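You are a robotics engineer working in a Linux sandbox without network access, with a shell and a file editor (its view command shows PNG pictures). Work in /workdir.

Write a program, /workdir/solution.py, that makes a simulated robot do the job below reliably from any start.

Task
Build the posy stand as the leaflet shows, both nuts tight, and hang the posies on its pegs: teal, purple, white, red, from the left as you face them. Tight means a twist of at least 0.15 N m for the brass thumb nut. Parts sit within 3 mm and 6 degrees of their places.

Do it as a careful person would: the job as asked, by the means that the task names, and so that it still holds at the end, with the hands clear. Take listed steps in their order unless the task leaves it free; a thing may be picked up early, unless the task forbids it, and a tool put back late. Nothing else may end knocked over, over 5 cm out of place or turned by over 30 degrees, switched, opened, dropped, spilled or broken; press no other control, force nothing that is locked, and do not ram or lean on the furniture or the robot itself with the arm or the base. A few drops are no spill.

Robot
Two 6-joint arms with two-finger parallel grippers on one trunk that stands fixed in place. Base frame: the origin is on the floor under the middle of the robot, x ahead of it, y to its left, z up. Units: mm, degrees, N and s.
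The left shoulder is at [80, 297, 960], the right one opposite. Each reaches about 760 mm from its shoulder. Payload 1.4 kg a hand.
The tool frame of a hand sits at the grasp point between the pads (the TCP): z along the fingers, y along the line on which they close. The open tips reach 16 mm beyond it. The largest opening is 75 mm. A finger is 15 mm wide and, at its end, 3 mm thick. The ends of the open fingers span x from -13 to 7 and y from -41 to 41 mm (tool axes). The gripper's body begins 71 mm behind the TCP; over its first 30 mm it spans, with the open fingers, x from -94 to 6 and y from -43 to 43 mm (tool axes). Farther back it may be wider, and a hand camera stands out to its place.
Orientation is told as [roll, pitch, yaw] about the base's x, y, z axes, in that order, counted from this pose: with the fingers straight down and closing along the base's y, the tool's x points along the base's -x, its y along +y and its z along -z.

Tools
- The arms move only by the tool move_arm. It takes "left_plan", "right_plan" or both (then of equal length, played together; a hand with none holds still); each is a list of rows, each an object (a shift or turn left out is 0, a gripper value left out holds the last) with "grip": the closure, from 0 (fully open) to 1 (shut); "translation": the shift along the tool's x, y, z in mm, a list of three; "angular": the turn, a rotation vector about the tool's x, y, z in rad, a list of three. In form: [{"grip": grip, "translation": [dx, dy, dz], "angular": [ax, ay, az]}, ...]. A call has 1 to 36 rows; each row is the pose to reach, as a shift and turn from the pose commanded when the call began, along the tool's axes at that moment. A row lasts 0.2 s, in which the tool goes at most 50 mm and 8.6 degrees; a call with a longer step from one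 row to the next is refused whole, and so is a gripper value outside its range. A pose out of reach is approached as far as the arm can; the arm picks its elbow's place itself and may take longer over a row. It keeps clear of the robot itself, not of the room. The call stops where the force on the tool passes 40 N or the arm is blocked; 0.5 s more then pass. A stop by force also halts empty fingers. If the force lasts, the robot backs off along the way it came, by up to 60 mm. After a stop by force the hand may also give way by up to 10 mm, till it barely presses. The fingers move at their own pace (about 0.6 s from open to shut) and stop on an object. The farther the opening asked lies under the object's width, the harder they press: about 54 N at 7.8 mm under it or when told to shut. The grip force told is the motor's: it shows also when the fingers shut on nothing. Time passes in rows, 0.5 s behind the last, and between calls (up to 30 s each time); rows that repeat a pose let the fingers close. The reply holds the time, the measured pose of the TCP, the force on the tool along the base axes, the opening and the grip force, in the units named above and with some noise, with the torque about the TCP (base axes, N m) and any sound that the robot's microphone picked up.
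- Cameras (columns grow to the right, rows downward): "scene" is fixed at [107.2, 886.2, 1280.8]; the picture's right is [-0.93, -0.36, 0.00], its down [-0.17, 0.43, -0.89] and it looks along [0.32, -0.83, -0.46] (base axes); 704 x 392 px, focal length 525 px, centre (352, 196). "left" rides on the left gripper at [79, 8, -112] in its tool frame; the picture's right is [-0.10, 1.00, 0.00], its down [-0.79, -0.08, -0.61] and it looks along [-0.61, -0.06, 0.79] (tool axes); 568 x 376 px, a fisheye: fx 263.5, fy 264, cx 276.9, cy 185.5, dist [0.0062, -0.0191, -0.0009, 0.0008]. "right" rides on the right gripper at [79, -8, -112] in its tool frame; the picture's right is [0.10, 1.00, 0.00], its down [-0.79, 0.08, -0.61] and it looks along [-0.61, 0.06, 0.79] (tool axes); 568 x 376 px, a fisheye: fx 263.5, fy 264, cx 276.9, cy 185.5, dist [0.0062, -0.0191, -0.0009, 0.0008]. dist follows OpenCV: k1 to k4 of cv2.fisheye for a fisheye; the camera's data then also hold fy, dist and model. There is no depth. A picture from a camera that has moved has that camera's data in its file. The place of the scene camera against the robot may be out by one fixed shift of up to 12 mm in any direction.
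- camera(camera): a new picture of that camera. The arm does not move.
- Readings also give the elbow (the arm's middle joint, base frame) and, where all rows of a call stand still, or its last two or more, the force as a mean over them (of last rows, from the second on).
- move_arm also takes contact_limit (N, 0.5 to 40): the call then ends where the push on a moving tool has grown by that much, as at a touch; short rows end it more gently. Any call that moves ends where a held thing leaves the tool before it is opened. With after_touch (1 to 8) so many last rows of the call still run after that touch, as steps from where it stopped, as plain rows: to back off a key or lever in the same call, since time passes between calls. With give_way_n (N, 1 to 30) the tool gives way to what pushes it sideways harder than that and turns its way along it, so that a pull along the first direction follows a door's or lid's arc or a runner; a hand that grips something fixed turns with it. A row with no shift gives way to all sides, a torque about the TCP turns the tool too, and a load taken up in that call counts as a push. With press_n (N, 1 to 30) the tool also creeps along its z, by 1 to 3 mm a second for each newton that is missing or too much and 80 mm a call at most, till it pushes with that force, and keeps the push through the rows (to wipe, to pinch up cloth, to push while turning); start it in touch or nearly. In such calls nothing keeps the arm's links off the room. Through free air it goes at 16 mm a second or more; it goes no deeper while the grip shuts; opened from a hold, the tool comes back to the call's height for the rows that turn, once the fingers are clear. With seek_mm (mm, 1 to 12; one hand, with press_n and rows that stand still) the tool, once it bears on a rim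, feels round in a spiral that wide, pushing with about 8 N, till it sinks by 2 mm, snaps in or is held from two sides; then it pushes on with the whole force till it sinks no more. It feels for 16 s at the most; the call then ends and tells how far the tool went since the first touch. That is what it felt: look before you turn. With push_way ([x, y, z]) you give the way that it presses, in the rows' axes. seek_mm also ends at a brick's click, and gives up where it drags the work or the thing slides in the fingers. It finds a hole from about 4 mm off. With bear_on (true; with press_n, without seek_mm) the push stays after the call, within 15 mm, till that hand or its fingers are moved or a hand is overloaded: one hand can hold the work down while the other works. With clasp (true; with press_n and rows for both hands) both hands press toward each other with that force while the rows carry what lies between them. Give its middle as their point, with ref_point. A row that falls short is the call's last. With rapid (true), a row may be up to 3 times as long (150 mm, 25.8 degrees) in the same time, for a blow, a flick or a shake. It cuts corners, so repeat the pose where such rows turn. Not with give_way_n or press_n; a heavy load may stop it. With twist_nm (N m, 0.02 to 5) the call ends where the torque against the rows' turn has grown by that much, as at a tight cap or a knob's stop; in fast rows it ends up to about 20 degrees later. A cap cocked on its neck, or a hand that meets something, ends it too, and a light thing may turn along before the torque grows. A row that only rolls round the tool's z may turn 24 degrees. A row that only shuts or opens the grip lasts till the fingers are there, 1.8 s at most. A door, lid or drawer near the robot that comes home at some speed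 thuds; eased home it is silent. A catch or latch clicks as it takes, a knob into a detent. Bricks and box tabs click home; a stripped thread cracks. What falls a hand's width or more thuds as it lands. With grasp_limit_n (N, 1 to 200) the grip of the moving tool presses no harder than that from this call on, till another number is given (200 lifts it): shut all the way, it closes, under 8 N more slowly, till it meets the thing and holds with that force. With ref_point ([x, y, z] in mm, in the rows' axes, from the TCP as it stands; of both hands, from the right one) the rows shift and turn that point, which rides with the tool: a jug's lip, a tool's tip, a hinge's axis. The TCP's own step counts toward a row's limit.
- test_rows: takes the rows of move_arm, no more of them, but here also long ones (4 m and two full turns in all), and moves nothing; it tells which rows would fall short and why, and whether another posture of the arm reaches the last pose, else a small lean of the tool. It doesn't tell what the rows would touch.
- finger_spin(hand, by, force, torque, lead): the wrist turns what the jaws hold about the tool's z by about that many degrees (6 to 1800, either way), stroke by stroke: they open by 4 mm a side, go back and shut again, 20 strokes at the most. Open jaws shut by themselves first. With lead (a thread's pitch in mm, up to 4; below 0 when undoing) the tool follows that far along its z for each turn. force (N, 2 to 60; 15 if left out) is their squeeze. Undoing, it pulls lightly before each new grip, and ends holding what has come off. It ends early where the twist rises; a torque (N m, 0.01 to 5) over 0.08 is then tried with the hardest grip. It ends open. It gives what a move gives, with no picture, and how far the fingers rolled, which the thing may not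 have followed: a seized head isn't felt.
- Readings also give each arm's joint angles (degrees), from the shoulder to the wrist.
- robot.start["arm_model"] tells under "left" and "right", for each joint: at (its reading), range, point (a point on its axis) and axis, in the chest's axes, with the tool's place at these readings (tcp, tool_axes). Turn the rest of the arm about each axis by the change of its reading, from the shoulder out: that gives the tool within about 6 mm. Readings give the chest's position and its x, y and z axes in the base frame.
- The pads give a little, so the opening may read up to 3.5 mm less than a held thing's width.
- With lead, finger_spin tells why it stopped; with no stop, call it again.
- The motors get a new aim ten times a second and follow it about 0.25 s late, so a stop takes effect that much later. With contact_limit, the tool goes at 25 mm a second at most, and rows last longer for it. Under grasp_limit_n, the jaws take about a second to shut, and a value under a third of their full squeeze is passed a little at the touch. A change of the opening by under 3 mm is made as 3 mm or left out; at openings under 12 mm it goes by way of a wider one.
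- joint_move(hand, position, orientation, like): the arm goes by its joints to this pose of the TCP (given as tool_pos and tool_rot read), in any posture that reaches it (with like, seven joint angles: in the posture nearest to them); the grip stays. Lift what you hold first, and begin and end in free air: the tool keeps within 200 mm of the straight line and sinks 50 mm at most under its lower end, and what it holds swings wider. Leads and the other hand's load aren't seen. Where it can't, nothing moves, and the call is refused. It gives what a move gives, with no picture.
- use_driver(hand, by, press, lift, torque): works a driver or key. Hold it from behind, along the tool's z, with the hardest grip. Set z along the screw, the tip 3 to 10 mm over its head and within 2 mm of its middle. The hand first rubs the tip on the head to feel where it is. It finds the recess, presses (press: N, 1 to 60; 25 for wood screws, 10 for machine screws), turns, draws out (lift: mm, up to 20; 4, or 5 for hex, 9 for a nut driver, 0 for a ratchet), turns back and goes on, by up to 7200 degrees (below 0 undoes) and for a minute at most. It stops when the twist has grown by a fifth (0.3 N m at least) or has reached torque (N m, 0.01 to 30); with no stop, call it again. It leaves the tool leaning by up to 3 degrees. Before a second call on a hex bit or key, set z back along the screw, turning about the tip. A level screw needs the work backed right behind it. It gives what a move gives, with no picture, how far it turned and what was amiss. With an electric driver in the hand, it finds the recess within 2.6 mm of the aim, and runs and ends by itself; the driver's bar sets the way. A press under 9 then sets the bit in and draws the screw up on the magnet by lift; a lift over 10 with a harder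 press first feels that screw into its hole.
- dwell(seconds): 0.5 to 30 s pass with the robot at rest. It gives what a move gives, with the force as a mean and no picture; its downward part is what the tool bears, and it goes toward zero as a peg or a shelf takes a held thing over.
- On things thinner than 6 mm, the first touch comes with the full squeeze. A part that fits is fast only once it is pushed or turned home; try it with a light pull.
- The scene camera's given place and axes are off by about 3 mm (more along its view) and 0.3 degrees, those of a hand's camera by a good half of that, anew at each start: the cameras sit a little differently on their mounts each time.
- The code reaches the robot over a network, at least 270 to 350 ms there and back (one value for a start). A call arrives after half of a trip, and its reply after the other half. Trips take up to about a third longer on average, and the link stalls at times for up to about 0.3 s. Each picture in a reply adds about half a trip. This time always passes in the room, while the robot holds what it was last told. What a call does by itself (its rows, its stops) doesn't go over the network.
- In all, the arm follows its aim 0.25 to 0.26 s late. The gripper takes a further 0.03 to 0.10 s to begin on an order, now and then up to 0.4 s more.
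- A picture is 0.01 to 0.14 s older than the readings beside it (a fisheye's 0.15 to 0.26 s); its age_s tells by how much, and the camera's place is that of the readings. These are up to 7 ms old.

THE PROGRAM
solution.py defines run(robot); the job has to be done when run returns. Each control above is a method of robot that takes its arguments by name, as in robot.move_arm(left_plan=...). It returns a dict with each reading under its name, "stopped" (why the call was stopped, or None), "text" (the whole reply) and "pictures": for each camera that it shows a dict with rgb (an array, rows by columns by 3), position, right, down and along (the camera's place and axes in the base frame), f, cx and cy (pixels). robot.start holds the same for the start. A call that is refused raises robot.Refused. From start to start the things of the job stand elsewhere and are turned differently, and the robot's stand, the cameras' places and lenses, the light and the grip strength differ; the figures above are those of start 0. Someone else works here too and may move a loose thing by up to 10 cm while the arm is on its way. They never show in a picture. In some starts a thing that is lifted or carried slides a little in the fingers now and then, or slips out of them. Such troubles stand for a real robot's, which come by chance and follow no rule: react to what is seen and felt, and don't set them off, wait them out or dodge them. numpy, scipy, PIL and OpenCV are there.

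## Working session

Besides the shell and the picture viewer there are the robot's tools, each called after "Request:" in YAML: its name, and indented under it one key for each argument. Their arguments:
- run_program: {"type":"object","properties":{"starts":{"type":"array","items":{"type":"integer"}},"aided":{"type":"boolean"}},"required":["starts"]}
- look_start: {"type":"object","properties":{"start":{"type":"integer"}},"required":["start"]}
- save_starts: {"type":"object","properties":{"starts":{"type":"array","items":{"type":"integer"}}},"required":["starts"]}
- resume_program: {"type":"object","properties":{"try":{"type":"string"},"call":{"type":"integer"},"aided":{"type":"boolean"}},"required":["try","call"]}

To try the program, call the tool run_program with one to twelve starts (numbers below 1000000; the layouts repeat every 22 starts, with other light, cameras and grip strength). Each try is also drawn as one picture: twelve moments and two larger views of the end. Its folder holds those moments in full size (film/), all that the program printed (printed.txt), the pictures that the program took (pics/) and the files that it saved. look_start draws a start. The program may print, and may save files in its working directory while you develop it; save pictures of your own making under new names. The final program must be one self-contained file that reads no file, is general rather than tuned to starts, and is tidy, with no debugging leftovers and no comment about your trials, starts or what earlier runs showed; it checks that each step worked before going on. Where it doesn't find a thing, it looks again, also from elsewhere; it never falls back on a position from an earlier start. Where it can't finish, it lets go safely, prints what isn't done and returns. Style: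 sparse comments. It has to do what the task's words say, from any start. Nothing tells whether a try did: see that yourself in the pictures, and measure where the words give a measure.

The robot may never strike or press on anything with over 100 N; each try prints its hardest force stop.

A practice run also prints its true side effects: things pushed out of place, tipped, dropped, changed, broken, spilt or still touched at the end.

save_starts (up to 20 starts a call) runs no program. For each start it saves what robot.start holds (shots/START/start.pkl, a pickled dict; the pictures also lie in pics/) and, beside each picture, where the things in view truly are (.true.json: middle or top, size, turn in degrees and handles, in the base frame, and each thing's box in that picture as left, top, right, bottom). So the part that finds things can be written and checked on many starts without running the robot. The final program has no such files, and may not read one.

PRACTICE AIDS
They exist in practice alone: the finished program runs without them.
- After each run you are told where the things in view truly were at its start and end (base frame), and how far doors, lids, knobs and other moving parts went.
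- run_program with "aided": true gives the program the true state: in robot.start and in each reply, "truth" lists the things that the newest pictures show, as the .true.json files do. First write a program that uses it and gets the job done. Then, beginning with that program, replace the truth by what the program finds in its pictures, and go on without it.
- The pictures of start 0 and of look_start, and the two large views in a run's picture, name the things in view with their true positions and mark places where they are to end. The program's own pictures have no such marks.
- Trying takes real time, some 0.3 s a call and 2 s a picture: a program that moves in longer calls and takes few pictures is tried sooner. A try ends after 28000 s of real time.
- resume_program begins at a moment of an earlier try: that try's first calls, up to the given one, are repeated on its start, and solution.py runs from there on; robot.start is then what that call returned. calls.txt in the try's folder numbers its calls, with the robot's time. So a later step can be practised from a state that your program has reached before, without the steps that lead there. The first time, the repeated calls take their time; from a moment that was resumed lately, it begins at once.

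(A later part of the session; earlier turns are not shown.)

Request:
run_program:
  starts: [240,241,242,243,244,245,246,247,248,249,250,251]
  aided: true

```text
start 240: the program ran to its end; ended at 2050 s after 708 calls; force stops 0; side effects: none; picture: runs/042_start240/film.png
truly, at the start (base frame, mm): stand base middle [558.0, 1.0, 753.0], turned -94.0 degrees; square post middle [536.0, 207.0, 751.0], turned -83.0 degrees; square post middle [441.0, 315.0, 751.0], turned -116.0 degrees; peg rail middle [385.0, -1.0, 751.0], turned -79.0 degrees; teal posy middle [449.0, -300.0, 751.0], turned -81.0 degrees; purple posy middle [238.0, -306.0, 751.0], turned -102.0 degrees; white posy middle [280.0, -215.0, 751.0], turned -86.0 degrees; red posy middle [464.0, -212.0, 751.0], turned -92.0 degrees; brass thumb nut middle [285.0, -20.0, 747.0], turned 148.0 degrees; brass thumb nut middle [246.0, -117.0, 747.0], turned 9.0 degrees; red berry cluster middle [472.0, 467.0, 766.0], turned 169.0 degrees
truly, at the end (base frame, mm): stand base middle [446.0, 67.0, 753.0], turned -90.0 degrees; square post middle [446.0, 202.0, 860.0], turned -93.0 degrees; square post middle [446.0, -68.0, 860.0], turned -92.0 degrees; peg rail middle [429.0, 68.0, 952.0], turned -90.0 degrees; teal posy middle [422.0, 158.0, 893.0], turned -87.0 degrees; purple posy middle [420.0, 98.0, 894.0], turned -93.0 degrees; white posy middle [420.0, 38.0, 893.0], turned -94.0 degrees; red posy middle [418.0, -22.0, 894.0], turned -92.0 degrees; brass thumb nut middle [446.0, 202.0, 970.0], turned 151.0 degrees; brass thumb nut middle [446.0, -68.0, 970.0], turned -69.0 degrees; red berry cluster middle [472.0, 467.0, 766.0], turned 169.0 degrees; cream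 rose middle [472.0, 543.0, 766.0], turned 132.0 degrees; teal succulent middle [550.0, 467.0, 765.0], turned -117.0 degrees; cream rose middle [550.0, 543.0, 766.0], turned -154.0 degrees; drilled board middle [550.0, 505.0, 749.0], turned -90.0 degrees
[35 121] STEP plant_post post 1
[68 197] STEP plant_post post -1
[141 354] STEP bring_base
[168 444] STEP fit_rail
[221 559] STEP start_nut nut 1
[248 635] STEP tighten nut 1
[393 1095] STEP start_nut nut -1
[422 1178] STEP tighten nut -1
[579 1670] STEP hang teal -90.0
[603 1742] STEP hang purple -30.0
[627 1820] STEP hang white 30.0
[652 1883] STEP hang red 90.0
[674 1948]    red known [ 399. -175.  759.] yaw -49 tilt 3 | true ([431.0, -201.0, 751.0], -141.0, 90)
[677 1956]    red sure [ 402. -173.  750.] yaw -51 tilt 1 | true ([431.0, -201.0, 751.0], -141.0, 90)
[700 2022] STEP final_check
[707 2043] DONE
[708 2050] END cpu 146

start 241: the program ran to its end; ended at 2379 s after 824 calls; force stops 0; side effects: none; picture: runs/042_start241/film.png
truly, at the start (base frame, mm): stand base middle [591.0, 84.0, 753.0], turned -55.0 degrees; square post middle [588.0, 310.0, 751.0], turned -92.0 degrees; square post middle [460.0, 379.0, 751.0], turned -104.0 degrees; peg rail middle [387.0, 172.0, 751.0], turned -94.0 degrees; teal posy middle [573.0, -204.0, 751.0], turned -101.0 degrees; purple posy middle [369.0, -205.0, 751.0], turned -73.0 degrees; white posy middle [309.0, -53.0, 751.0], turned -71.0 degrees; red posy middle [504.0, -120.0, 751.0], turned -90.0 degrees; brass thumb nut middle [241.0, 195.0, 747.0], turned 68.0 degrees; brass thumb nut middle [277.0, 77.0, 747.0], turned -71.0 degrees
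truly, at the end (base frame, mm): stand base middle [443.0, 79.0, 753.0], turned -77.0 degrees; square post middle [413.0, 211.0, 860.0], turned -170.0 degrees; square post middle [474.0, -52.0, 860.0], turned -169.0 degrees; peg rail middle [426.0, 76.0, 952.0], turned -77.0 degrees; teal posy middle [401.0, 163.0, 893.0], turned -69.0 degrees; purple posy middle [409.0, 103.0, 894.0], turned -79.0 degrees; white posy middle [428.0, 46.0, 893.0], turned -77.0 degrees; red posy middle [437.0, -13.0, 893.0], turned -76.0 degrees; brass thumb nut middle [413.0, 211.0, 970.0], turned 125.0 degrees; brass thumb nut middle [473.0, -52.0, 970.0], turned 166.0 degrees
[35 127] STEP plant_post post 1
[82 243] STEP plant_post post -1
[190 461] STEP bring_base
[219 563] STEP fit_rail
[261 672] STEP start_nut nut 1
[287 747] STEP tighten nut 1
[433 1217] STEP start_nut nut -1
[459 1288] STEP tighten nut -1
[609 1768] STEP hang teal -90.0
[633 1849]    teal known [280. 113. 758.] yaw 69 tilt 5 | true ([292.0, 155.0, 751.0], -19.0, 90)
[636 1858]    teal sure [283. 113. 751.] yaw 70 tilt 2 | true ([292.0, 155.0, 751.0], -19.0, 90)
[662 1929] STEP hang purple -30.0
[686 2003] STEP hang white 30.0
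[718 2080]    white known [299. -88. 763.] yaw 92 tilt 6 | true ([297.0, -41.0, 751.0], 3.0, 90)
[721 2086]    white sure [298. -87. 754.] yaw 92 tilt 1 | true ([297.0, -41.0, 751.0], 3.0, 90)
[745 2151] STEP hang red 90.0
[770 2226]    red known [ 289. -153.  759.] yaw -8 tilt 4 | true ([335.0, -152.0, 751.0], -99.0, 90)
[782 2253]    red known [ 290. -152.  755.] yaw -8 tilt 2 | true ([335.0, -152.0, 751.0], -99.0, 90)
[785 2260]    red sure [ 292. -152.  753.] yaw -8 tilt 2 | true ([335.0, -152.0, 751.0], -99.0, 90)
[807 2319] STEP final_check
[823 2373] DONE
[824 2379] END cpu 173

start 242: the program ran to its end; ended at 2310 s after 758 calls; force stops 0; side effects: none; picture: runs/042_start242/film.png
truly, at the start (base frame, mm): stand base middle [591.0, 94.0, 753.0], turned -112.0 degrees; square post middle [564.0, 312.0, 751.0], turned -92.0 degrees; square post middle [567.0, 411.0, 751.0], turned -85.0 degrees; peg rail middle [374.0, 285.0, 751.0], turned 84.0 degrees; teal posy middle [512.0, -221.0, 751.0], turned -103.0 degrees; purple posy middle [355.0, -191.0, 751.0], turned -90.0 degrees; white posy middle [301.0, -83.0, 751.0], turned -87.0 degrees; red posy middle [593.0, -115.0, 751.0], turned -93.0 degrees; brass thumb nut middle [248.0, 217.0, 747.0], turned 11.0 degrees; brass thumb nut middle [333.0, 9.0, 747.0], turned -55.0 degrees
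truly, at the end (base frame, mm): stand base middle [444.0, 47.0, 753.0], turned -90.0 degrees; square post middle [444.0, -87.0, 861.0], turned -92.0 degrees; square post middle [445.0, 182.0, 861.0], turned -92.0 degrees; peg rail middle [427.0, 48.0, 952.0], turned -90.0 degrees; teal posy middle [416.0, 138.0, 894.0], turned -90.0 degrees; purple posy middle [417.0, 78.0, 894.0], turned -91.0 degrees; white posy middle [417.0, 18.0, 894.0], turned -90.0 degrees; red posy middle [419.0, -42.0, 893.0], turned -90.0 degrees; brass thumb nut middle [444.0, 182.0, 970.0], turned 73.0 degrees; brass thumb nut middle [444.0, -87.0, 970.0], turned -114.0 degrees; red berry cluster middle [522.0, 567.0, 766.0], turned 169.0 degrees; cream rose middle [522.0, 643.0, 766.0], turned 132.0 degrees
[38 134] STEP plant_post post 1
[111 289] STEP plant_post post -1
[158 411] STEP bring_base
[172 460] STEP fit_rail
[216 580] STEP start_nut nut 1
[241 652] STEP tighten nut 1
[389 1127] STEP start_nut nut -1
[419 1210] STEP tighten nut -1
[547 1640] STEP hang teal -90.0
[569 1703]    teal known [337.  -9. 748.] yaw 118 tilt 2 | true ([321.0, 30.0, 751.0], 28.0, 90)
[575 1725]    teal sure [336.  -9. 751.] yaw 118 tilt 1 | true ([321.0, 30.0, 751.0], 28.0, 90)
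[607 1811] STEP hang purple -30.0
[632 1887] STEP hang white 30.0
[655 1978]    white known [302. -72. 757.] yaw -66 tilt 1 | true ([326.0, -110.0, 751.0], -157.0, 90)
[659 1992]    white sure [304. -73. 752.] yaw -67 tilt 2 | true ([326.0, -110.0, 751.0], -157.0, 90)
[681 2056] STEP hang red 90.0
[716 2173]    red known [292. 135. 750.] yaw 76 tilt 0 | true ([307.0, 177.0, 751.0], -15.0, 90)
[719 2178]    red known [293. 135. 749.] yaw 77 tilt 2 | true ([307.0, 177.0, 751.0], -15.0, 90)
[725 2194]    red sure [292. 135. 751.] yaw 76 tilt 0 | true ([307.0, 177.0, 751.0], -15.0, 90)
[749 2270] STEP final_check
[757 2302] DONE
[758 2310] END cpu 185

start 243: the program ran to its end; ended at 2726 s after 1020 calls; force stops 0; side effects: none; picture: runs/042_start243/film.png
truly, at the start (base frame, mm): stand base middle [490.0, -48.0, 753.0], turned -78.0 degrees; square post middle [444.0, 153.0, 751.0], turned -86.0 degrees; square post middle [541.0, 263.0, 751.0], turned -70.0 degrees; peg rail middle [315.0, -35.0, 751.0], turned -88.0 degrees; teal posy middle [469.0, -340.0, 751.0], turned -86.0 degrees; purple posy middle [292.0, -374.0, 751.0], turned -100.0 degrees; white posy middle [288.0, -268.0, 751.0], turned -86.0 degrees; red posy middle [508.0, -263.0, 751.0], turned -83.0 degrees; brass thumb nut middle [252.0, -126.0, 747.0], turned -176.0 degrees; brass thumb nut middle [184.0, -80.0, 747.0], turned -174.0 degrees
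truly, at the end (base frame, mm): stand base middle [426.0, 38.0, 753.0], turned -86.0 degrees; square post middle [435.0, -97.0, 860.0], turned -179.0 degrees; square post middle [416.0, 172.0, 860.0], turned -179.0 degrees; peg rail middle [408.0, 37.0, 952.0], turned -86.0 degrees; teal posy middle [392.0, 127.0, 894.0], turned -88.0 degrees; purple posy middle [398.0, 67.0, 893.0], turned -87.0 degrees; white posy middle [399.0, 7.0, 894.0], turned -87.0 degrees; red posy middle [413.0, -53.0, 892.0], turned -86.0 degrees; brass thumb nut middle [435.0, -97.0, 970.0], turned 84.0 degrees; brass thumb nut middle [416.0, 172.0, 970.0], turned 149.0 degrees; red berry cluster middle [472.0, 417.0, 766.0], turned 169.0 degrees; cream rose middle [472.0, 493.0, 766.0], turned 132.0 degrees; teal succulent middle [550.0, 417.0, 765.0], turned -117.0 degrees; cream rose middle [550.0, 493.0, 766.0], turned -154.0 degrees; drilled board middle [550.0, 455.0, 749.0], turned -90.0 degrees; pine cone middle [628.0, 493.0, 770.0], turned -80.0 degrees
[38 129] STEP plant_post post 1
[227 480] SETBACK in insert : the post won't go into its place
Setback: the post won't go into its place
[235 507] STEP plant_post post 1
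[373 758] STEP plant_post post -1
[423 889] STEP bring_base
[436 940] STEP fit_rail
[480 1060] STEP start_nut nut 1
[519 1151] STEP tighten nut 1
[666 1627] STEP start_nut nut -1
[710 1756] STEP tighten nut -1
[856 2230] STEP hang teal -90.0
[875 2276]    teal known [ 276. -154.  741.] yaw -11 tilt 4 | true ([303.0, -160.0, 751.0], -102.0, 90)
[878 2284]    teal sure [ 273. -152.  751.] yaw -12 tilt 0 | true ([303.0, -160.0, 751.0], -102.0, 90)
[901 2354] STEP hang purple -30.0
[926 2430] STEP hang white 30.0
[949 2504] STEP hang red 90.0
[989 2623]    red known [255. 116. 753.] yaw 70 tilt 2 | true ([261.0, 153.0, 751.0], -21.0, 90)
[992 2631]    red sure [256. 114. 751.] yaw 70 tilt 2 | true ([261.0, 153.0, 751.0], -21.0, 90)
[1015 2707] STEP final_check
[1019 2719] DONE
[1020 2726] END cpu 233

start 244: the program ran to its end; ended at 980 s after 326 calls; force stops 0; side effects: none; picture: runs/042_start244/film.png
truly, at the start (base frame, mm): stand base middle [617.0, -41.0, 753.0], turned 89.0 degrees; square post middle [566.0, 149.0, 751.0], turned -91.0 degrees; square post middle [620.0, 217.0, 751.0], turned -96.0 degrees; peg rail middle [367.0, -12.0, 751.0], turned -97.0 degrees; teal posy middle [538.0, -347.0, 751.0], turned -93.0 degrees; purple posy middle [302.0, -350.0, 751.0], turned -94.0 degrees; white posy middle [301.0, -245.0, 751.0], turned -111.0 degrees; red posy middle [478.0, -249.0, 751.0], turned -99.0 degrees; brass thumb nut middle [262.0, 7.0, 747.0], turned 135.0 degrees; brass thumb nut middle [284.0, -86.0, 747.0], turned 88.0 degrees
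truly, at the end (base frame, mm): stand base middle [624.0, -40.0, 753.0], turned 90.0 degrees; square post middle [623.0, -175.0, 860.0], turned -91.0 degrees; square post middle [625.0, 95.0, 860.0], turned -90.0 degrees; peg rail middle [403.0, -27.0, 768.0], turned -93.0 degrees; teal posy middle [538.0, -347.0, 751.0], turned -93.0 degrees; purple posy middle [302.0, -350.0, 751.0], turned -94.0 degrees; white posy middle [301.0, -245.0, 751.0], turned -111.0 degrees; red posy middle [478.0, -249.0, 751.0], turned -99.0 degrees; brass thumb nut middle [262.0, 7.0, 747.0], turned 135.0 degrees; brass thumb nut middle [284.0, -86.0, 747.0], turned 88.0 degrees; red berry cluster middle [522.0, 417.0, 766.0], turned 169.0 degrees; cream rose middle [522.0, 493.0, 766.0], turned 132.0 degrees; teal succulent middle [600.0, 417.0, 765.0], turned -117.0 degrees; cream rose middle [600.0, 493.0, 766.0], turned -154.0 degrees; drilled board middle [600.0, 455.0, 749.0], turned -90.0 degrees
[38 133] STEP plant_post post -1
[184 439] STEP plant_post post 1
[266 615] STEP bring_base
[280 681]    rail known [386. -14. 750.] yaw -98 tilt 89 | true ([395.0, -16.0, 768.0], -98.0, 90)
[283 687]    rail sure [387. -14. 750.] yaw -98 tilt 89 | true ([395.0, -16.0, 768.0], -98.0, 90)
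[294 724] SETBACK in put_down : the rail slipped out
Setback: the rail slipped out
[302 755]    rail known [395. -26. 751.] yaw -94 tilt 89 | true ([403.0, -27.0, 768.0], -93.0, 90)
[309 783]    rail sure [395. -26. 751.] yaw -94 tilt 90 | true ([403.0, -27.0, 768.0], -93.0, 90)
[309 783] STEP bring_base
[309 783] SETBACK in bring_base : no way to bring the base within reach
Setback: no way to bring the base within reach
[312 819] STEP bring_base
[312 819] SETBACK in bring_base : no way to bring the base within reach
Setback: no way to bring the base within reach
[315 858] STEP bring_base
[315 858] SETBACK in bring_base : no way to bring the base within reach
Setback: no way to bring the base within reach
[318 895] STEP bring_base
[318 895] SETBACK in bring_base : no way to bring the base within reach
Setback: no way to bring the base within reach
[325 946] STEP bring_base
[325 946] SETBACK in bring_base : no way to bring the base within reach
[325 946] FAILED dev limit ["the rail isn't on the stand", "the teal isn't on the stand", "the purple isn't on the stand", "the white isn't on the stand", "the red isn't on the stand", "the nut isn't on the stand", "the nut isn't on the stand", "a nut isn't tight", "a nut isn't tight"]
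[326 980] END cpu 295

start 245: the program ran to its end; ended at 2612 s after 940 calls; force stops 0; side effects: none; picture: runs/042_start245/film.png
truly, at the start (base frame, mm): stand base middle [579.0, 31.0, 753.0], turned -91.0 degrees; square post middle [650.0, 271.0, 751.0], turned -91.0 degrees; square post middle [498.0, 315.0, 751.0], turned -91.0 degrees; peg rail middle [477.0, 76.0, 751.0], turned -91.0 degrees; teal posy middle [544.0, -246.0, 751.0], turned -95.0 degrees; purple posy middle [375.0, -269.0, 751.0], turned -95.0 degrees; white posy middle [344.0, -112.0, 751.0], turned -94.0 degrees; red posy middle [554.0, -170.0, 751.0], turned -90.0 degrees; brass thumb nut middle [372.0, -39.0, 747.0], turned -100.0 degrees; brass thumb nut middle [315.0, -22.0, 747.0], turned 75.0 degrees
truly, at the end (base frame, mm): stand base middle [466.0, 62.0, 753.0], turned -92.0 degrees; square post middle [471.0, 197.0, 861.0], turned -94.0 degrees; square post middle [460.0, -72.0, 861.0], turned -95.0 degrees; peg rail middle [448.0, 63.0, 952.0], turned -92.0 degrees; teal posy middle [446.0, 154.0, 893.0], turned -91.0 degrees; purple posy middle [439.0, 94.0, 894.0], turned -94.0 degrees; white posy middle [442.0, 34.0, 893.0], turned -94.0 degrees; red posy middle [437.0, -26.0, 893.0], turned -93.0 degrees; brass thumb nut middle [460.0, -72.0, 970.0], turned -130.0 degrees; brass thumb nut middle [471.0, 196.0, 970.0], turned 95.0 degrees; red berry cluster middle [572.0, 517.0, 766.0], turned 169.0 degrees; cream rose middle [572.0, 593.0, 766.0], turned 132.0 degrees; teal succulent middle [650.0, 517.0, 765.0], turned -117.0 degrees
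[44 146] STEP plant_post post 1
[174 385] SETBACK in insert : the post won't go into its place
Setback: the post won't go into its place
[184 421] STEP plant_post post 1
[250 551] STEP plant_post post -1
[293 674] STEP bring_base
[323 778] STEP fit_rail
[405 960] STEP start_nut nut 1
[430 1033] STEP tighten nut 1
[581 1516] STEP start_nut nut -1
[609 1594] STEP tighten nut -1
[758 2060] STEP hang teal -90.0
[779 2112]    teal known [ 306. -197.  756.] yaw -7 tilt 3 | true ([361.0, -196.0, 751.0], -100.0, 90)
[782 2121]    teal sure [ 307. -196.  752.] yaw -7 tilt 1 | true ([361.0, -196.0, 751.0], -100.0, 90)
[806 2190] STEP hang purple -30.0
[829 2266] STEP hang white 30.0
[858 2370]    white known [335. -76. 752.] yaw -76 tilt 5 | true ([360.0, -113.0, 751.0], -169.0, 90)
[861 2376]    white sure [334. -76. 752.] yaw -77 tilt 1 | true ([360.0, -113.0, 751.0], -169.0, 90)
[883 2438] STEP hang red 90.0
[903 2496]    red known [ 353. -144.  761.] yaw -42 tilt 2 | true ([401.0, -169.0, 751.0], -136.0, 90)
[906 2504]    red sure [ 356. -145.  753.] yaw -43 tilt 1 | true ([401.0, -169.0, 751.0], -136.0, 90)
[929 2577] STEP final_check
[939 2605] DONE
[940 2612] END cpu 214

start 246: the program ran to its end; ended at 2143 s after 705 calls; force stops 0; side effects: none; picture: runs/042_start246/film.png
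truly, at the start (base frame, mm): stand base middle [557.0, -4.0, 753.0], turned -80.0 degrees; square post middle [498.0, 206.0, 751.0], turned -94.0 degrees; square post middle [545.0, 306.0, 751.0], turned -97.0 degrees; peg rail middle [407.0, 8.0, 751.0], turned -88.0 degrees; teal posy middle [504.0, -319.0, 751.0], turned -97.0 degrees; purple posy middle [300.0, -302.0, 751.0], turned -90.0 degrees; white posy middle [284.0, -224.0, 751.0], turned -86.0 degrees; red posy middle [559.0, -227.0, 751.0], turned -76.0 degrees; brass thumb nut middle [312.0, -12.0, 747.0], turned -15.0 degrees; brass thumb nut middle [242.0, -68.0, 747.0], turned -104.0 degrees; red berry cluster middle [522.0, 467.0, 766.0], turned 169.0 degrees
truly, at the end (base frame, mm): stand base middle [433.0, 69.0, 753.0], turned -80.0 degrees; square post middle [456.0, -64.0, 860.0], turned -83.0 degrees; square post middle [411.0, 202.0, 860.0], turned -173.0 degrees; peg rail middle [416.0, 66.0, 952.0], turned -80.0 degrees; teal posy middle [391.0, 153.0, 894.0], turned -82.0 degrees; purple posy middle [400.0, 94.0, 894.0], turned -81.0 degrees; white posy middle [410.0, 35.0, 894.0], turned -81.0 degrees; red posy middle [427.0, -23.0, 892.0], turned -77.0 degrees; brass thumb nut middle [411.0, 202.0, 970.0], turned -26.0 degrees; brass thumb nut middle [456.0, -64.0, 970.0], turned 178.0 degrees; teal succulent middle [600.0, 467.0, 765.0], turned -117.0 degrees; cream rose middle [600.0, 543.0, 766.0], turned -154.0 degrees; drilled board middle [600.0, 505.0, 749.0], turned -90.0 degrees
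[32 108] STEP plant_post post 1
[79 229] STEP plant_post post -1
[131 357] STEP bring_base
[160 456] STEP fit_rail
[201 571] STEP start_nut nut 1
[227 644] STEP tighten nut 1
[380 1149] STEP start_nut nut -1
[406 1233] STEP tighten nut -1
[553 1699] STEP hang teal -90.0
[576 1754]    teal known [ 325. -134.  757.] yaw -29 tilt 2 | true ([359.0, -145.0, 751.0], -120.0, 90)
[579 1763]    teal sure [ 327. -133.  754.] yaw -29 tilt 2 | true ([359.0, -145.0, 751.0], -120.0, 90)
[602 1830] STEP hang purple -30.0
[625 1905] STEP hang white 30.0
[650 1977] STEP hang red 90.0
[670 2038]    red known [ 274. -279.  759.] yaw 16 tilt 2 | true ([314.0, -258.0, 751.0], -74.0, 90)
[673 2044]    red sure [ 278. -278.  750.] yaw 17 tilt 1 | true ([314.0, -258.0, 751.0], -74.0, 90)
[696 2106] STEP final_check
[703 2125] DONE
[705 2143] END cpu 138

start 247: the program ran to its end; ended at 1142 s after 381 calls; force stops 0; side effects: none; picture: runs/042_start247/film.png
truly, at the start (base frame, mm): stand base middle [463.0, -5.0, 753.0], turned -85.0 degrees; square post middle [546.0, 209.0, 751.0], turned -92.0 degrees; square post middle [412.0, 290.0, 751.0], turned -85.0 degrees; peg rail middle [319.0, 58.0, 751.0], turned -100.0 degrees; teal posy middle [454.0, -310.0, 751.0], turned -102.0 degrees; purple posy middle [235.0, -329.0, 751.0], turned -82.0 degrees; white posy middle [276.0, -236.0, 751.0], turned -75.0 degrees; red posy middle [454.0, -220.0, 751.0], turned -90.0 degrees; brass thumb nut middle [227.0, 91.0, 747.0], turned -163.0 degrees; brass thumb nut middle [301.0, -138.0, 747.0], turned -38.0 degrees; posy stand leaflet middle [658.0, -71.0, 873.0], turned -88.0 degrees; red berry cluster middle [472.0, 467.0, 766.0], turned 169.0 degrees
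truly, at the end (base frame, mm): stand base middle [517.0, -198.0, 753.0], turned -88.0 degrees; square post middle [511.0, -63.0, 860.0], turned -178.0 degrees; square post middle [523.0, -333.0, 860.0], turned -88.0 degrees; peg rail middle [327.0, -134.0, 751.0], turned -98.0 degrees; teal posy middle [318.0, -358.0, 751.0], turned -174.0 degrees; purple posy middle [226.0, -335.0, 751.0], turned -90.0 degrees; white posy middle [245.0, -261.0, 751.0], turned -147.0 degrees; red posy middle [361.0, -245.0, 751.0], turned 167.0 degrees; brass thumb nut middle [227.0, 91.0, 747.0], turned -163.0 degrees; brass thumb nut middle [297.0, -141.0, 747.0], turned -46.0 degrees; red berry cluster middle [472.0, 467.0, 766.0], turned 169.0 degrees; cream rose middle [472.0, 543.0, 766.0], turned 132.0 degrees; teal succulent middle [550.0, 467.0, 765.0], turned -117.0 degrees; drilled board middle [550.0, 505.0, 749.0], turned -90.0 degrees
[73 254] STEP plant_post post 1
[123 359] STEP plant_post post -1
[200 530] SETBACK in press_home : the post sticks on its way home
Setback: the post sticks on its way home
[203 552] SETBACK in put_down : the post slipped out
Setback: the post slipped out
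[219 587] SETBACK in expect : the post isn't in its place
Setback: the post isn't in its place
[227 610] SETBACK in inspect : the base isn't where it was
Setback: the base isn't where it was
[234 642] SETBACK in inspect : stopped in row 36 (left hand): the arm was blocked (hand on something outside); the commanded pose is now the measured one
Setback: stopped in row 36 (left hand): the arm was blocked (hand on something outside); the commanded pose is now the measured one
[379 1132] FAILED can't find the base ["the rail isn't on the stand", "the post isn't on the stand", "the post isn't on the stand", "the teal isn't on the stand", "the purple isn't on the stand", "the white isn't on the stand", "the red isn't on the stand", "the nut isn't on the stand", "the nut isn't on the stand", "a nut isn't tight", "a nut isn't tight"]
[381 1142] END cpu 205

start 248: the program ran to its end; ended at 2286 s after 819 calls; force stops 0; side effects: none; picture: runs/042_start248/film.png
truly, at the start (base frame, mm): stand base middle [614.0, 98.0, 753.0], turned -98.0 degrees; square post middle [558.0, 304.0, 751.0], turned -87.0 degrees; square post middle [560.0, 367.0, 751.0], turned -98.0 degrees; peg rail middle [464.0, 97.0, 751.0], turned -91.0 degrees; teal posy middle [540.0, -235.0, 751.0], turned -87.0 degrees; purple posy middle [374.0, -197.0, 751.0], turned -82.0 degrees; white posy middle [380.0, -117.0, 751.0], turned -86.0 degrees; red posy middle [663.0, -139.0, 751.0], turned -63.0 degrees; brass thumb nut middle [350.0, 94.0, 747.0], turned 57.0 degrees; brass thumb nut middle [327.0, 181.0, 747.0], turned 91.0 degrees
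truly, at the end (base frame, mm): stand base middle [443.0, 89.0, 753.0], turned -89.0 degrees; square post middle [439.0, 224.0, 860.0], turned -91.0 degrees; square post middle [446.0, -45.0, 860.0], turned -91.0 degrees; peg rail middle [426.0, 90.0, 952.0], turned -88.0 degrees; teal posy middle [413.0, 179.0, 894.0], turned -90.0 degrees; purple posy middle [418.0, 120.0, 893.0], turned -87.0 degrees; white posy middle [429.0, 60.0, 891.0], turned -88.0 degrees; red posy middle [423.0, 0.0, 893.0], turned -89.0 degrees; brass thumb nut middle [446.0, -45.0, 970.0], turned 69.0 degrees; brass thumb nut middle [439.0, 224.0, 970.0], turned 57.0 degrees; red berry cluster middle [572.0, 567.0, 766.0], turned 169.0 degrees
[32 108] STEP plant_post post 1
[37 118] SETBACK in confirm : the post isn't where it was
Setback: the post isn't where it was
[40 128]    post sure [612. 332. 751.] yaw 3 tilt 0 | true ([616.0, 323.0, 751.0], -88.0, 90)
[40 128] STEP plant_post post 1
[176 382] STEP plant_post post -1
[259 561] STEP bring_base
[288 656] STEP fit_rail
[329 768] STEP start_nut nut 1
[360 859] STEP tighten nut 1
[500 1312] STEP start_nut nut -1
[529 1395] STEP tighten nut -1
[659 1827] STEP hang teal -90.0
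[678 1878]    teal known [ 517. -141.  752.] yaw -79 tilt 1 | true ([513.0, -190.0, 751.0], -171.0, 90)
[684 1890]    teal sure [ 518. -141.  751.] yaw -79 tilt 1 | true ([513.0, -190.0, 751.0], -171.0, 90)
[710 1964] STEP hang purple -30.0
[734 2030] STEP hang white 30.0
[759 2112] STEP hang red 90.0
[780 2176]    red known [ 363. -197.  750.] yaw -15 tilt 1 | true ([389.0, -212.0, 751.0], -107.0, 90)
[783 2181]    red sure [ 362. -197.  751.] yaw -15 tilt 1 | true ([389.0, -212.0, 751.0], -107.0, 90)
[807 2247] STEP final_check
[818 2280] DONE
[819 2286] END cpu 162

start 249: the program ran to its end; ended at 2163 s after 724 calls; force stops 0; side effects: none; picture: runs/042_start249/film.png
truly, at the start (base frame, mm): stand base middle [648.0, 120.0, 753.0], turned 86.0 degrees; square post middle [512.0, 378.0, 751.0], turned -90.0 degrees; square post middle [686.0, 329.0, 751.0], turned -88.0 degrees; peg rail middle [405.0, 157.0, 751.0], turned -97.0 degrees; teal posy middle [493.0, -159.0, 751.0], turned -81.0 degrees; purple posy middle [301.0, -177.0, 751.0], turned -99.0 degrees; white posy middle [312.0, -58.0, 751.0], turned -103.0 degrees; red posy middle [499.0, -74.0, 751.0], turned -82.0 degrees; brass thumb nut middle [302.0, 16.0, 747.0], turned -65.0 degrees; brass thumb nut middle [237.0, 95.0, 747.0], turned 22.0 degrees
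truly, at the end (base frame, mm): stand base middle [446.0, 148.0, 753.0], turned -64.0 degrees; square post middle [386.0, 269.0, 860.0], turned 114.0 degrees; square post middle [505.0, 27.0, 860.0], turned 114.0 degrees; peg rail middle [431.0, 140.0, 952.0], turned -63.0 degrees; teal posy middle [393.0, 222.0, 891.0], turned -63.0 degrees; purple posy middle [407.0, 162.0, 894.0], turned -62.0 degrees; white posy middle [439.0, 111.0, 893.0], turned -63.0 degrees; red posy middle [461.0, 55.0, 894.0], turned -65.0 degrees; brass thumb nut middle [505.0, 27.0, 970.0], turned 1.0 degrees; brass thumb nut middle [386.0, 269.0, 970.0], turned 73.0 degrees; red berry cluster middle [522.0, 617.0, 766.0], turned 169.0 degrees
[32 126] STEP plant_post post -1
[60 196] STEP plant_post post 1
[112 330] STEP bring_base
[161 514] STEP fit_rail
[203 619] STEP start_nut nut 1
[228 693] STEP tighten nut 1
[409 1242] STEP start_nut nut -1
[434 1315] STEP tighten nut -1
[558 1717] STEP hang teal -90.0
[583 1774]    teal known [ 327. -130.  756.] yaw -18 tilt 2 | true ([375.0, -132.0, 751.0], -109.0, 90)
[586 1783]    teal sure [ 328. -129.  753.] yaw -19 tilt 2 | true ([375.0, -132.0, 751.0], -109.0, 90)
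[619 1861] STEP hang purple -30.0
[641 1926] STEP hang white 30.0
[663 1987] STEP hang red 90.0
[684 2043]    red known [ 373. -133.  744.] yaw 1 tilt 4 | true ([423.0, -118.0, 751.0], -90.0, 90)
[692 2067]    red sure [ 373. -128.  752.] yaw -1 tilt 0 | true ([423.0, -118.0, 751.0], -90.0, 90)
[714 2127] STEP final_check
[723 2157] DONE
[724 2163] END cpu 153

start 250: the program ran to its end; ended at 623 s after 175 calls; force stops 0; side effects: none; picture: runs/042_start250/film.png
truly, at the start (base frame, mm): stand base middle [523.0, 57.0, 753.0], turned 91.0 degrees; square post middle [488.0, 256.0, 751.0], turned -88.0 degrees; square post middle [586.0, 349.0, 751.0], turned -65.0 degrees; peg rail middle [422.0, 34.0, 751.0], turned 91.0 degrees; teal posy middle [527.0, -263.0, 751.0], turned -110.0 degrees; purple posy middle [338.0, -256.0, 751.0], turned -82.0 degrees; white posy middle [304.0, -157.0, 751.0], turned -94.0 degrees; red posy middle [461.0, -170.0, 751.0], turned -84.0 degrees; brass thumb nut middle [303.0, 38.0, 747.0], turned 42.0 degrees; brass thumb nut middle [327.0, -30.0, 747.0], turned 37.0 degrees
truly, at the end (base frame, mm): stand base middle [523.0, 57.0, 753.0], turned 91.0 degrees; square post middle [488.0, 256.0, 751.0], turned -88.0 degrees; square post middle [586.0, 349.0, 751.0], turned -65.0 degrees; peg rail middle [422.0, 34.0, 751.0], turned 91.0 degrees; teal posy middle [527.0, -263.0, 751.0], turned -110.0 degrees; purple posy middle [338.0, -256.0, 751.0], turned -82.0 degrees; white posy middle [304.0, -157.0, 751.0], turned -94.0 degrees; red posy middle [461.0, -170.0, 751.0], turned -84.0 degrees; brass thumb nut middle [303.0, 38.0, 747.0], turned 42.0 degrees; brass thumb nut middle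 [327.0, -30.0, 747.0], turned 37.0 degrees; red berry cluster middle [522.0, 517.0, 766.0], turned 169.0 degrees; cream rose middle [522.0, 593.0, 766.0], turned 132.0 degrees; teal succulent middle [600.0, 517.0, 765.0], turned -117.0 degrees
[174 616] FAILED can't find the post ["the rail isn't on the stand", "the post isn't on the stand", "the post isn't on the stand", "the teal isn't on the stand", "the purple isn't on the stand", "the white isn't on the stand", "the red isn't on the stand", "the nut isn't on the stand", "the nut isn't on the stand", "a nut isn't tight", "a nut isn't tight"]
[175 623] END cpu 157

start 251: the program ran to its end; ended at 2133 s after 674 calls; force stops 0; side effects: none; picture: runs/042_start251/film.png
truly, at the start (base frame, mm): stand base middle [515.0, 105.0, 753.0], turned -98.0 degrees; square post middle [513.0, 319.0, 751.0], turned -85.0 degrees; square post middle [432.0, 405.0, 751.0], turned -80.0 degrees; peg rail middle [327.0, 142.0, 751.0], turned -80.0 degrees; teal posy middle [461.0, -209.0, 751.0], turned -97.0 degrees; purple posy middle [247.0, -214.0, 751.0], turned -102.0 degrees; white posy middle [293.0, -116.0, 751.0], turned -89.0 degrees; red posy middle [458.0, -113.0, 751.0], turned -88.0 degrees; brass thumb nut middle [230.0, 45.0, 747.0], turned 103.0 degrees; brass thumb nut middle [211.0, -45.0, 747.0], turned -104.0 degrees; red berry cluster middle [472.0, 567.0, 766.0], turned 169.0 degrees
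truly, at the end (base frame, mm): stand base middle [445.0, 100.0, 753.0], turned -87.0 degrees; square post middle [439.0, 234.0, 860.0], turned -90.0 degrees; square post middle [451.0, -35.0, 860.0], turned -179.0 degrees; peg rail middle [427.0, 98.0, 952.0], turned -87.0 degrees; teal posy middle [417.0, 188.0, 893.0], turned -86.0 degrees; purple posy middle [419.0, 128.0, 893.0], turned -88.0 degrees; white posy middle [420.0, 68.0, 894.0], turned -85.0 degrees; red posy middle [424.0, 8.0, 893.0], turned -89.0 degrees; brass thumb nut middle [439.0, 234.0, 970.0], turned -163.0 degrees; brass thumb nut middle [451.0, -35.0, 970.0], turned 129.0 degrees; red berry cluster middle [472.0, 567.0, 766.0], turned 169.0 degrees; cream rose middle [472.0, 643.0, 766.0], turned 132.0 degrees; teal succulent middle [550.0, 567.0, 765.0], turned -117.0 degrees; drilled board middle [550.0, 605.0, 749.0], turned -90.0 degrees; cream rose middle [550.0, 643.0, 766.0], turned -154.0 degrees
[32 129] STEP plant_post post 1
[62 204] STEP plant_post post -1
[98 303] STEP bring_base
[111 355] STEP fit_rail
[150 451] STEP start_nut nut 1
[191 572] STEP tighten nut 1
[326 1050] STEP start_nut nut -1
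[352 1130] STEP tighten nut -1
[494 1592] STEP hang teal -90.0
[499 1604] SETBACK in confirm : the teal isn't where it was
Setback: the teal isn't where it was
[514 1658]    teal known [ 469. -183.  740.] yaw -6 tilt 4 | true ([511.0, -178.0, 751.0], -96.0, 90)
[517 1666]    teal sure [ 460. -186.  752.] yaw -5 tilt 3 | true ([511.0, -178.0, 751.0], -96.0, 90)
[517 1666] STEP hang teal -90.0
[536 1712]    teal known [ 321. -185.  758.] yaw -10 tilt 2 | true ([375.0, -181.0, 751.0], -100.0, 90)
[539 1718]    teal sure [ 324. -186.  752.] yaw -10 tilt 1 | true ([375.0, -181.0, 751.0], -100.0, 90)
[564 1794] STEP hang purple -30.0
[594 1891] STEP hang white 30.0
[618 1967] STEP hang red 90.0
[639 2030]    red known [ 321. -116.  762.] yaw -28 tilt 5 | true ([371.0, -124.0, 751.0], -120.0, 90)
[642 2039]    red sure [ 323. -116.  753.] yaw -29 tilt 1 | true ([371.0, -124.0, 751.0], -120.0, 90)
[666 2106] STEP final_check
[673 2127] DONE
[674 2133] END cpu 162
```

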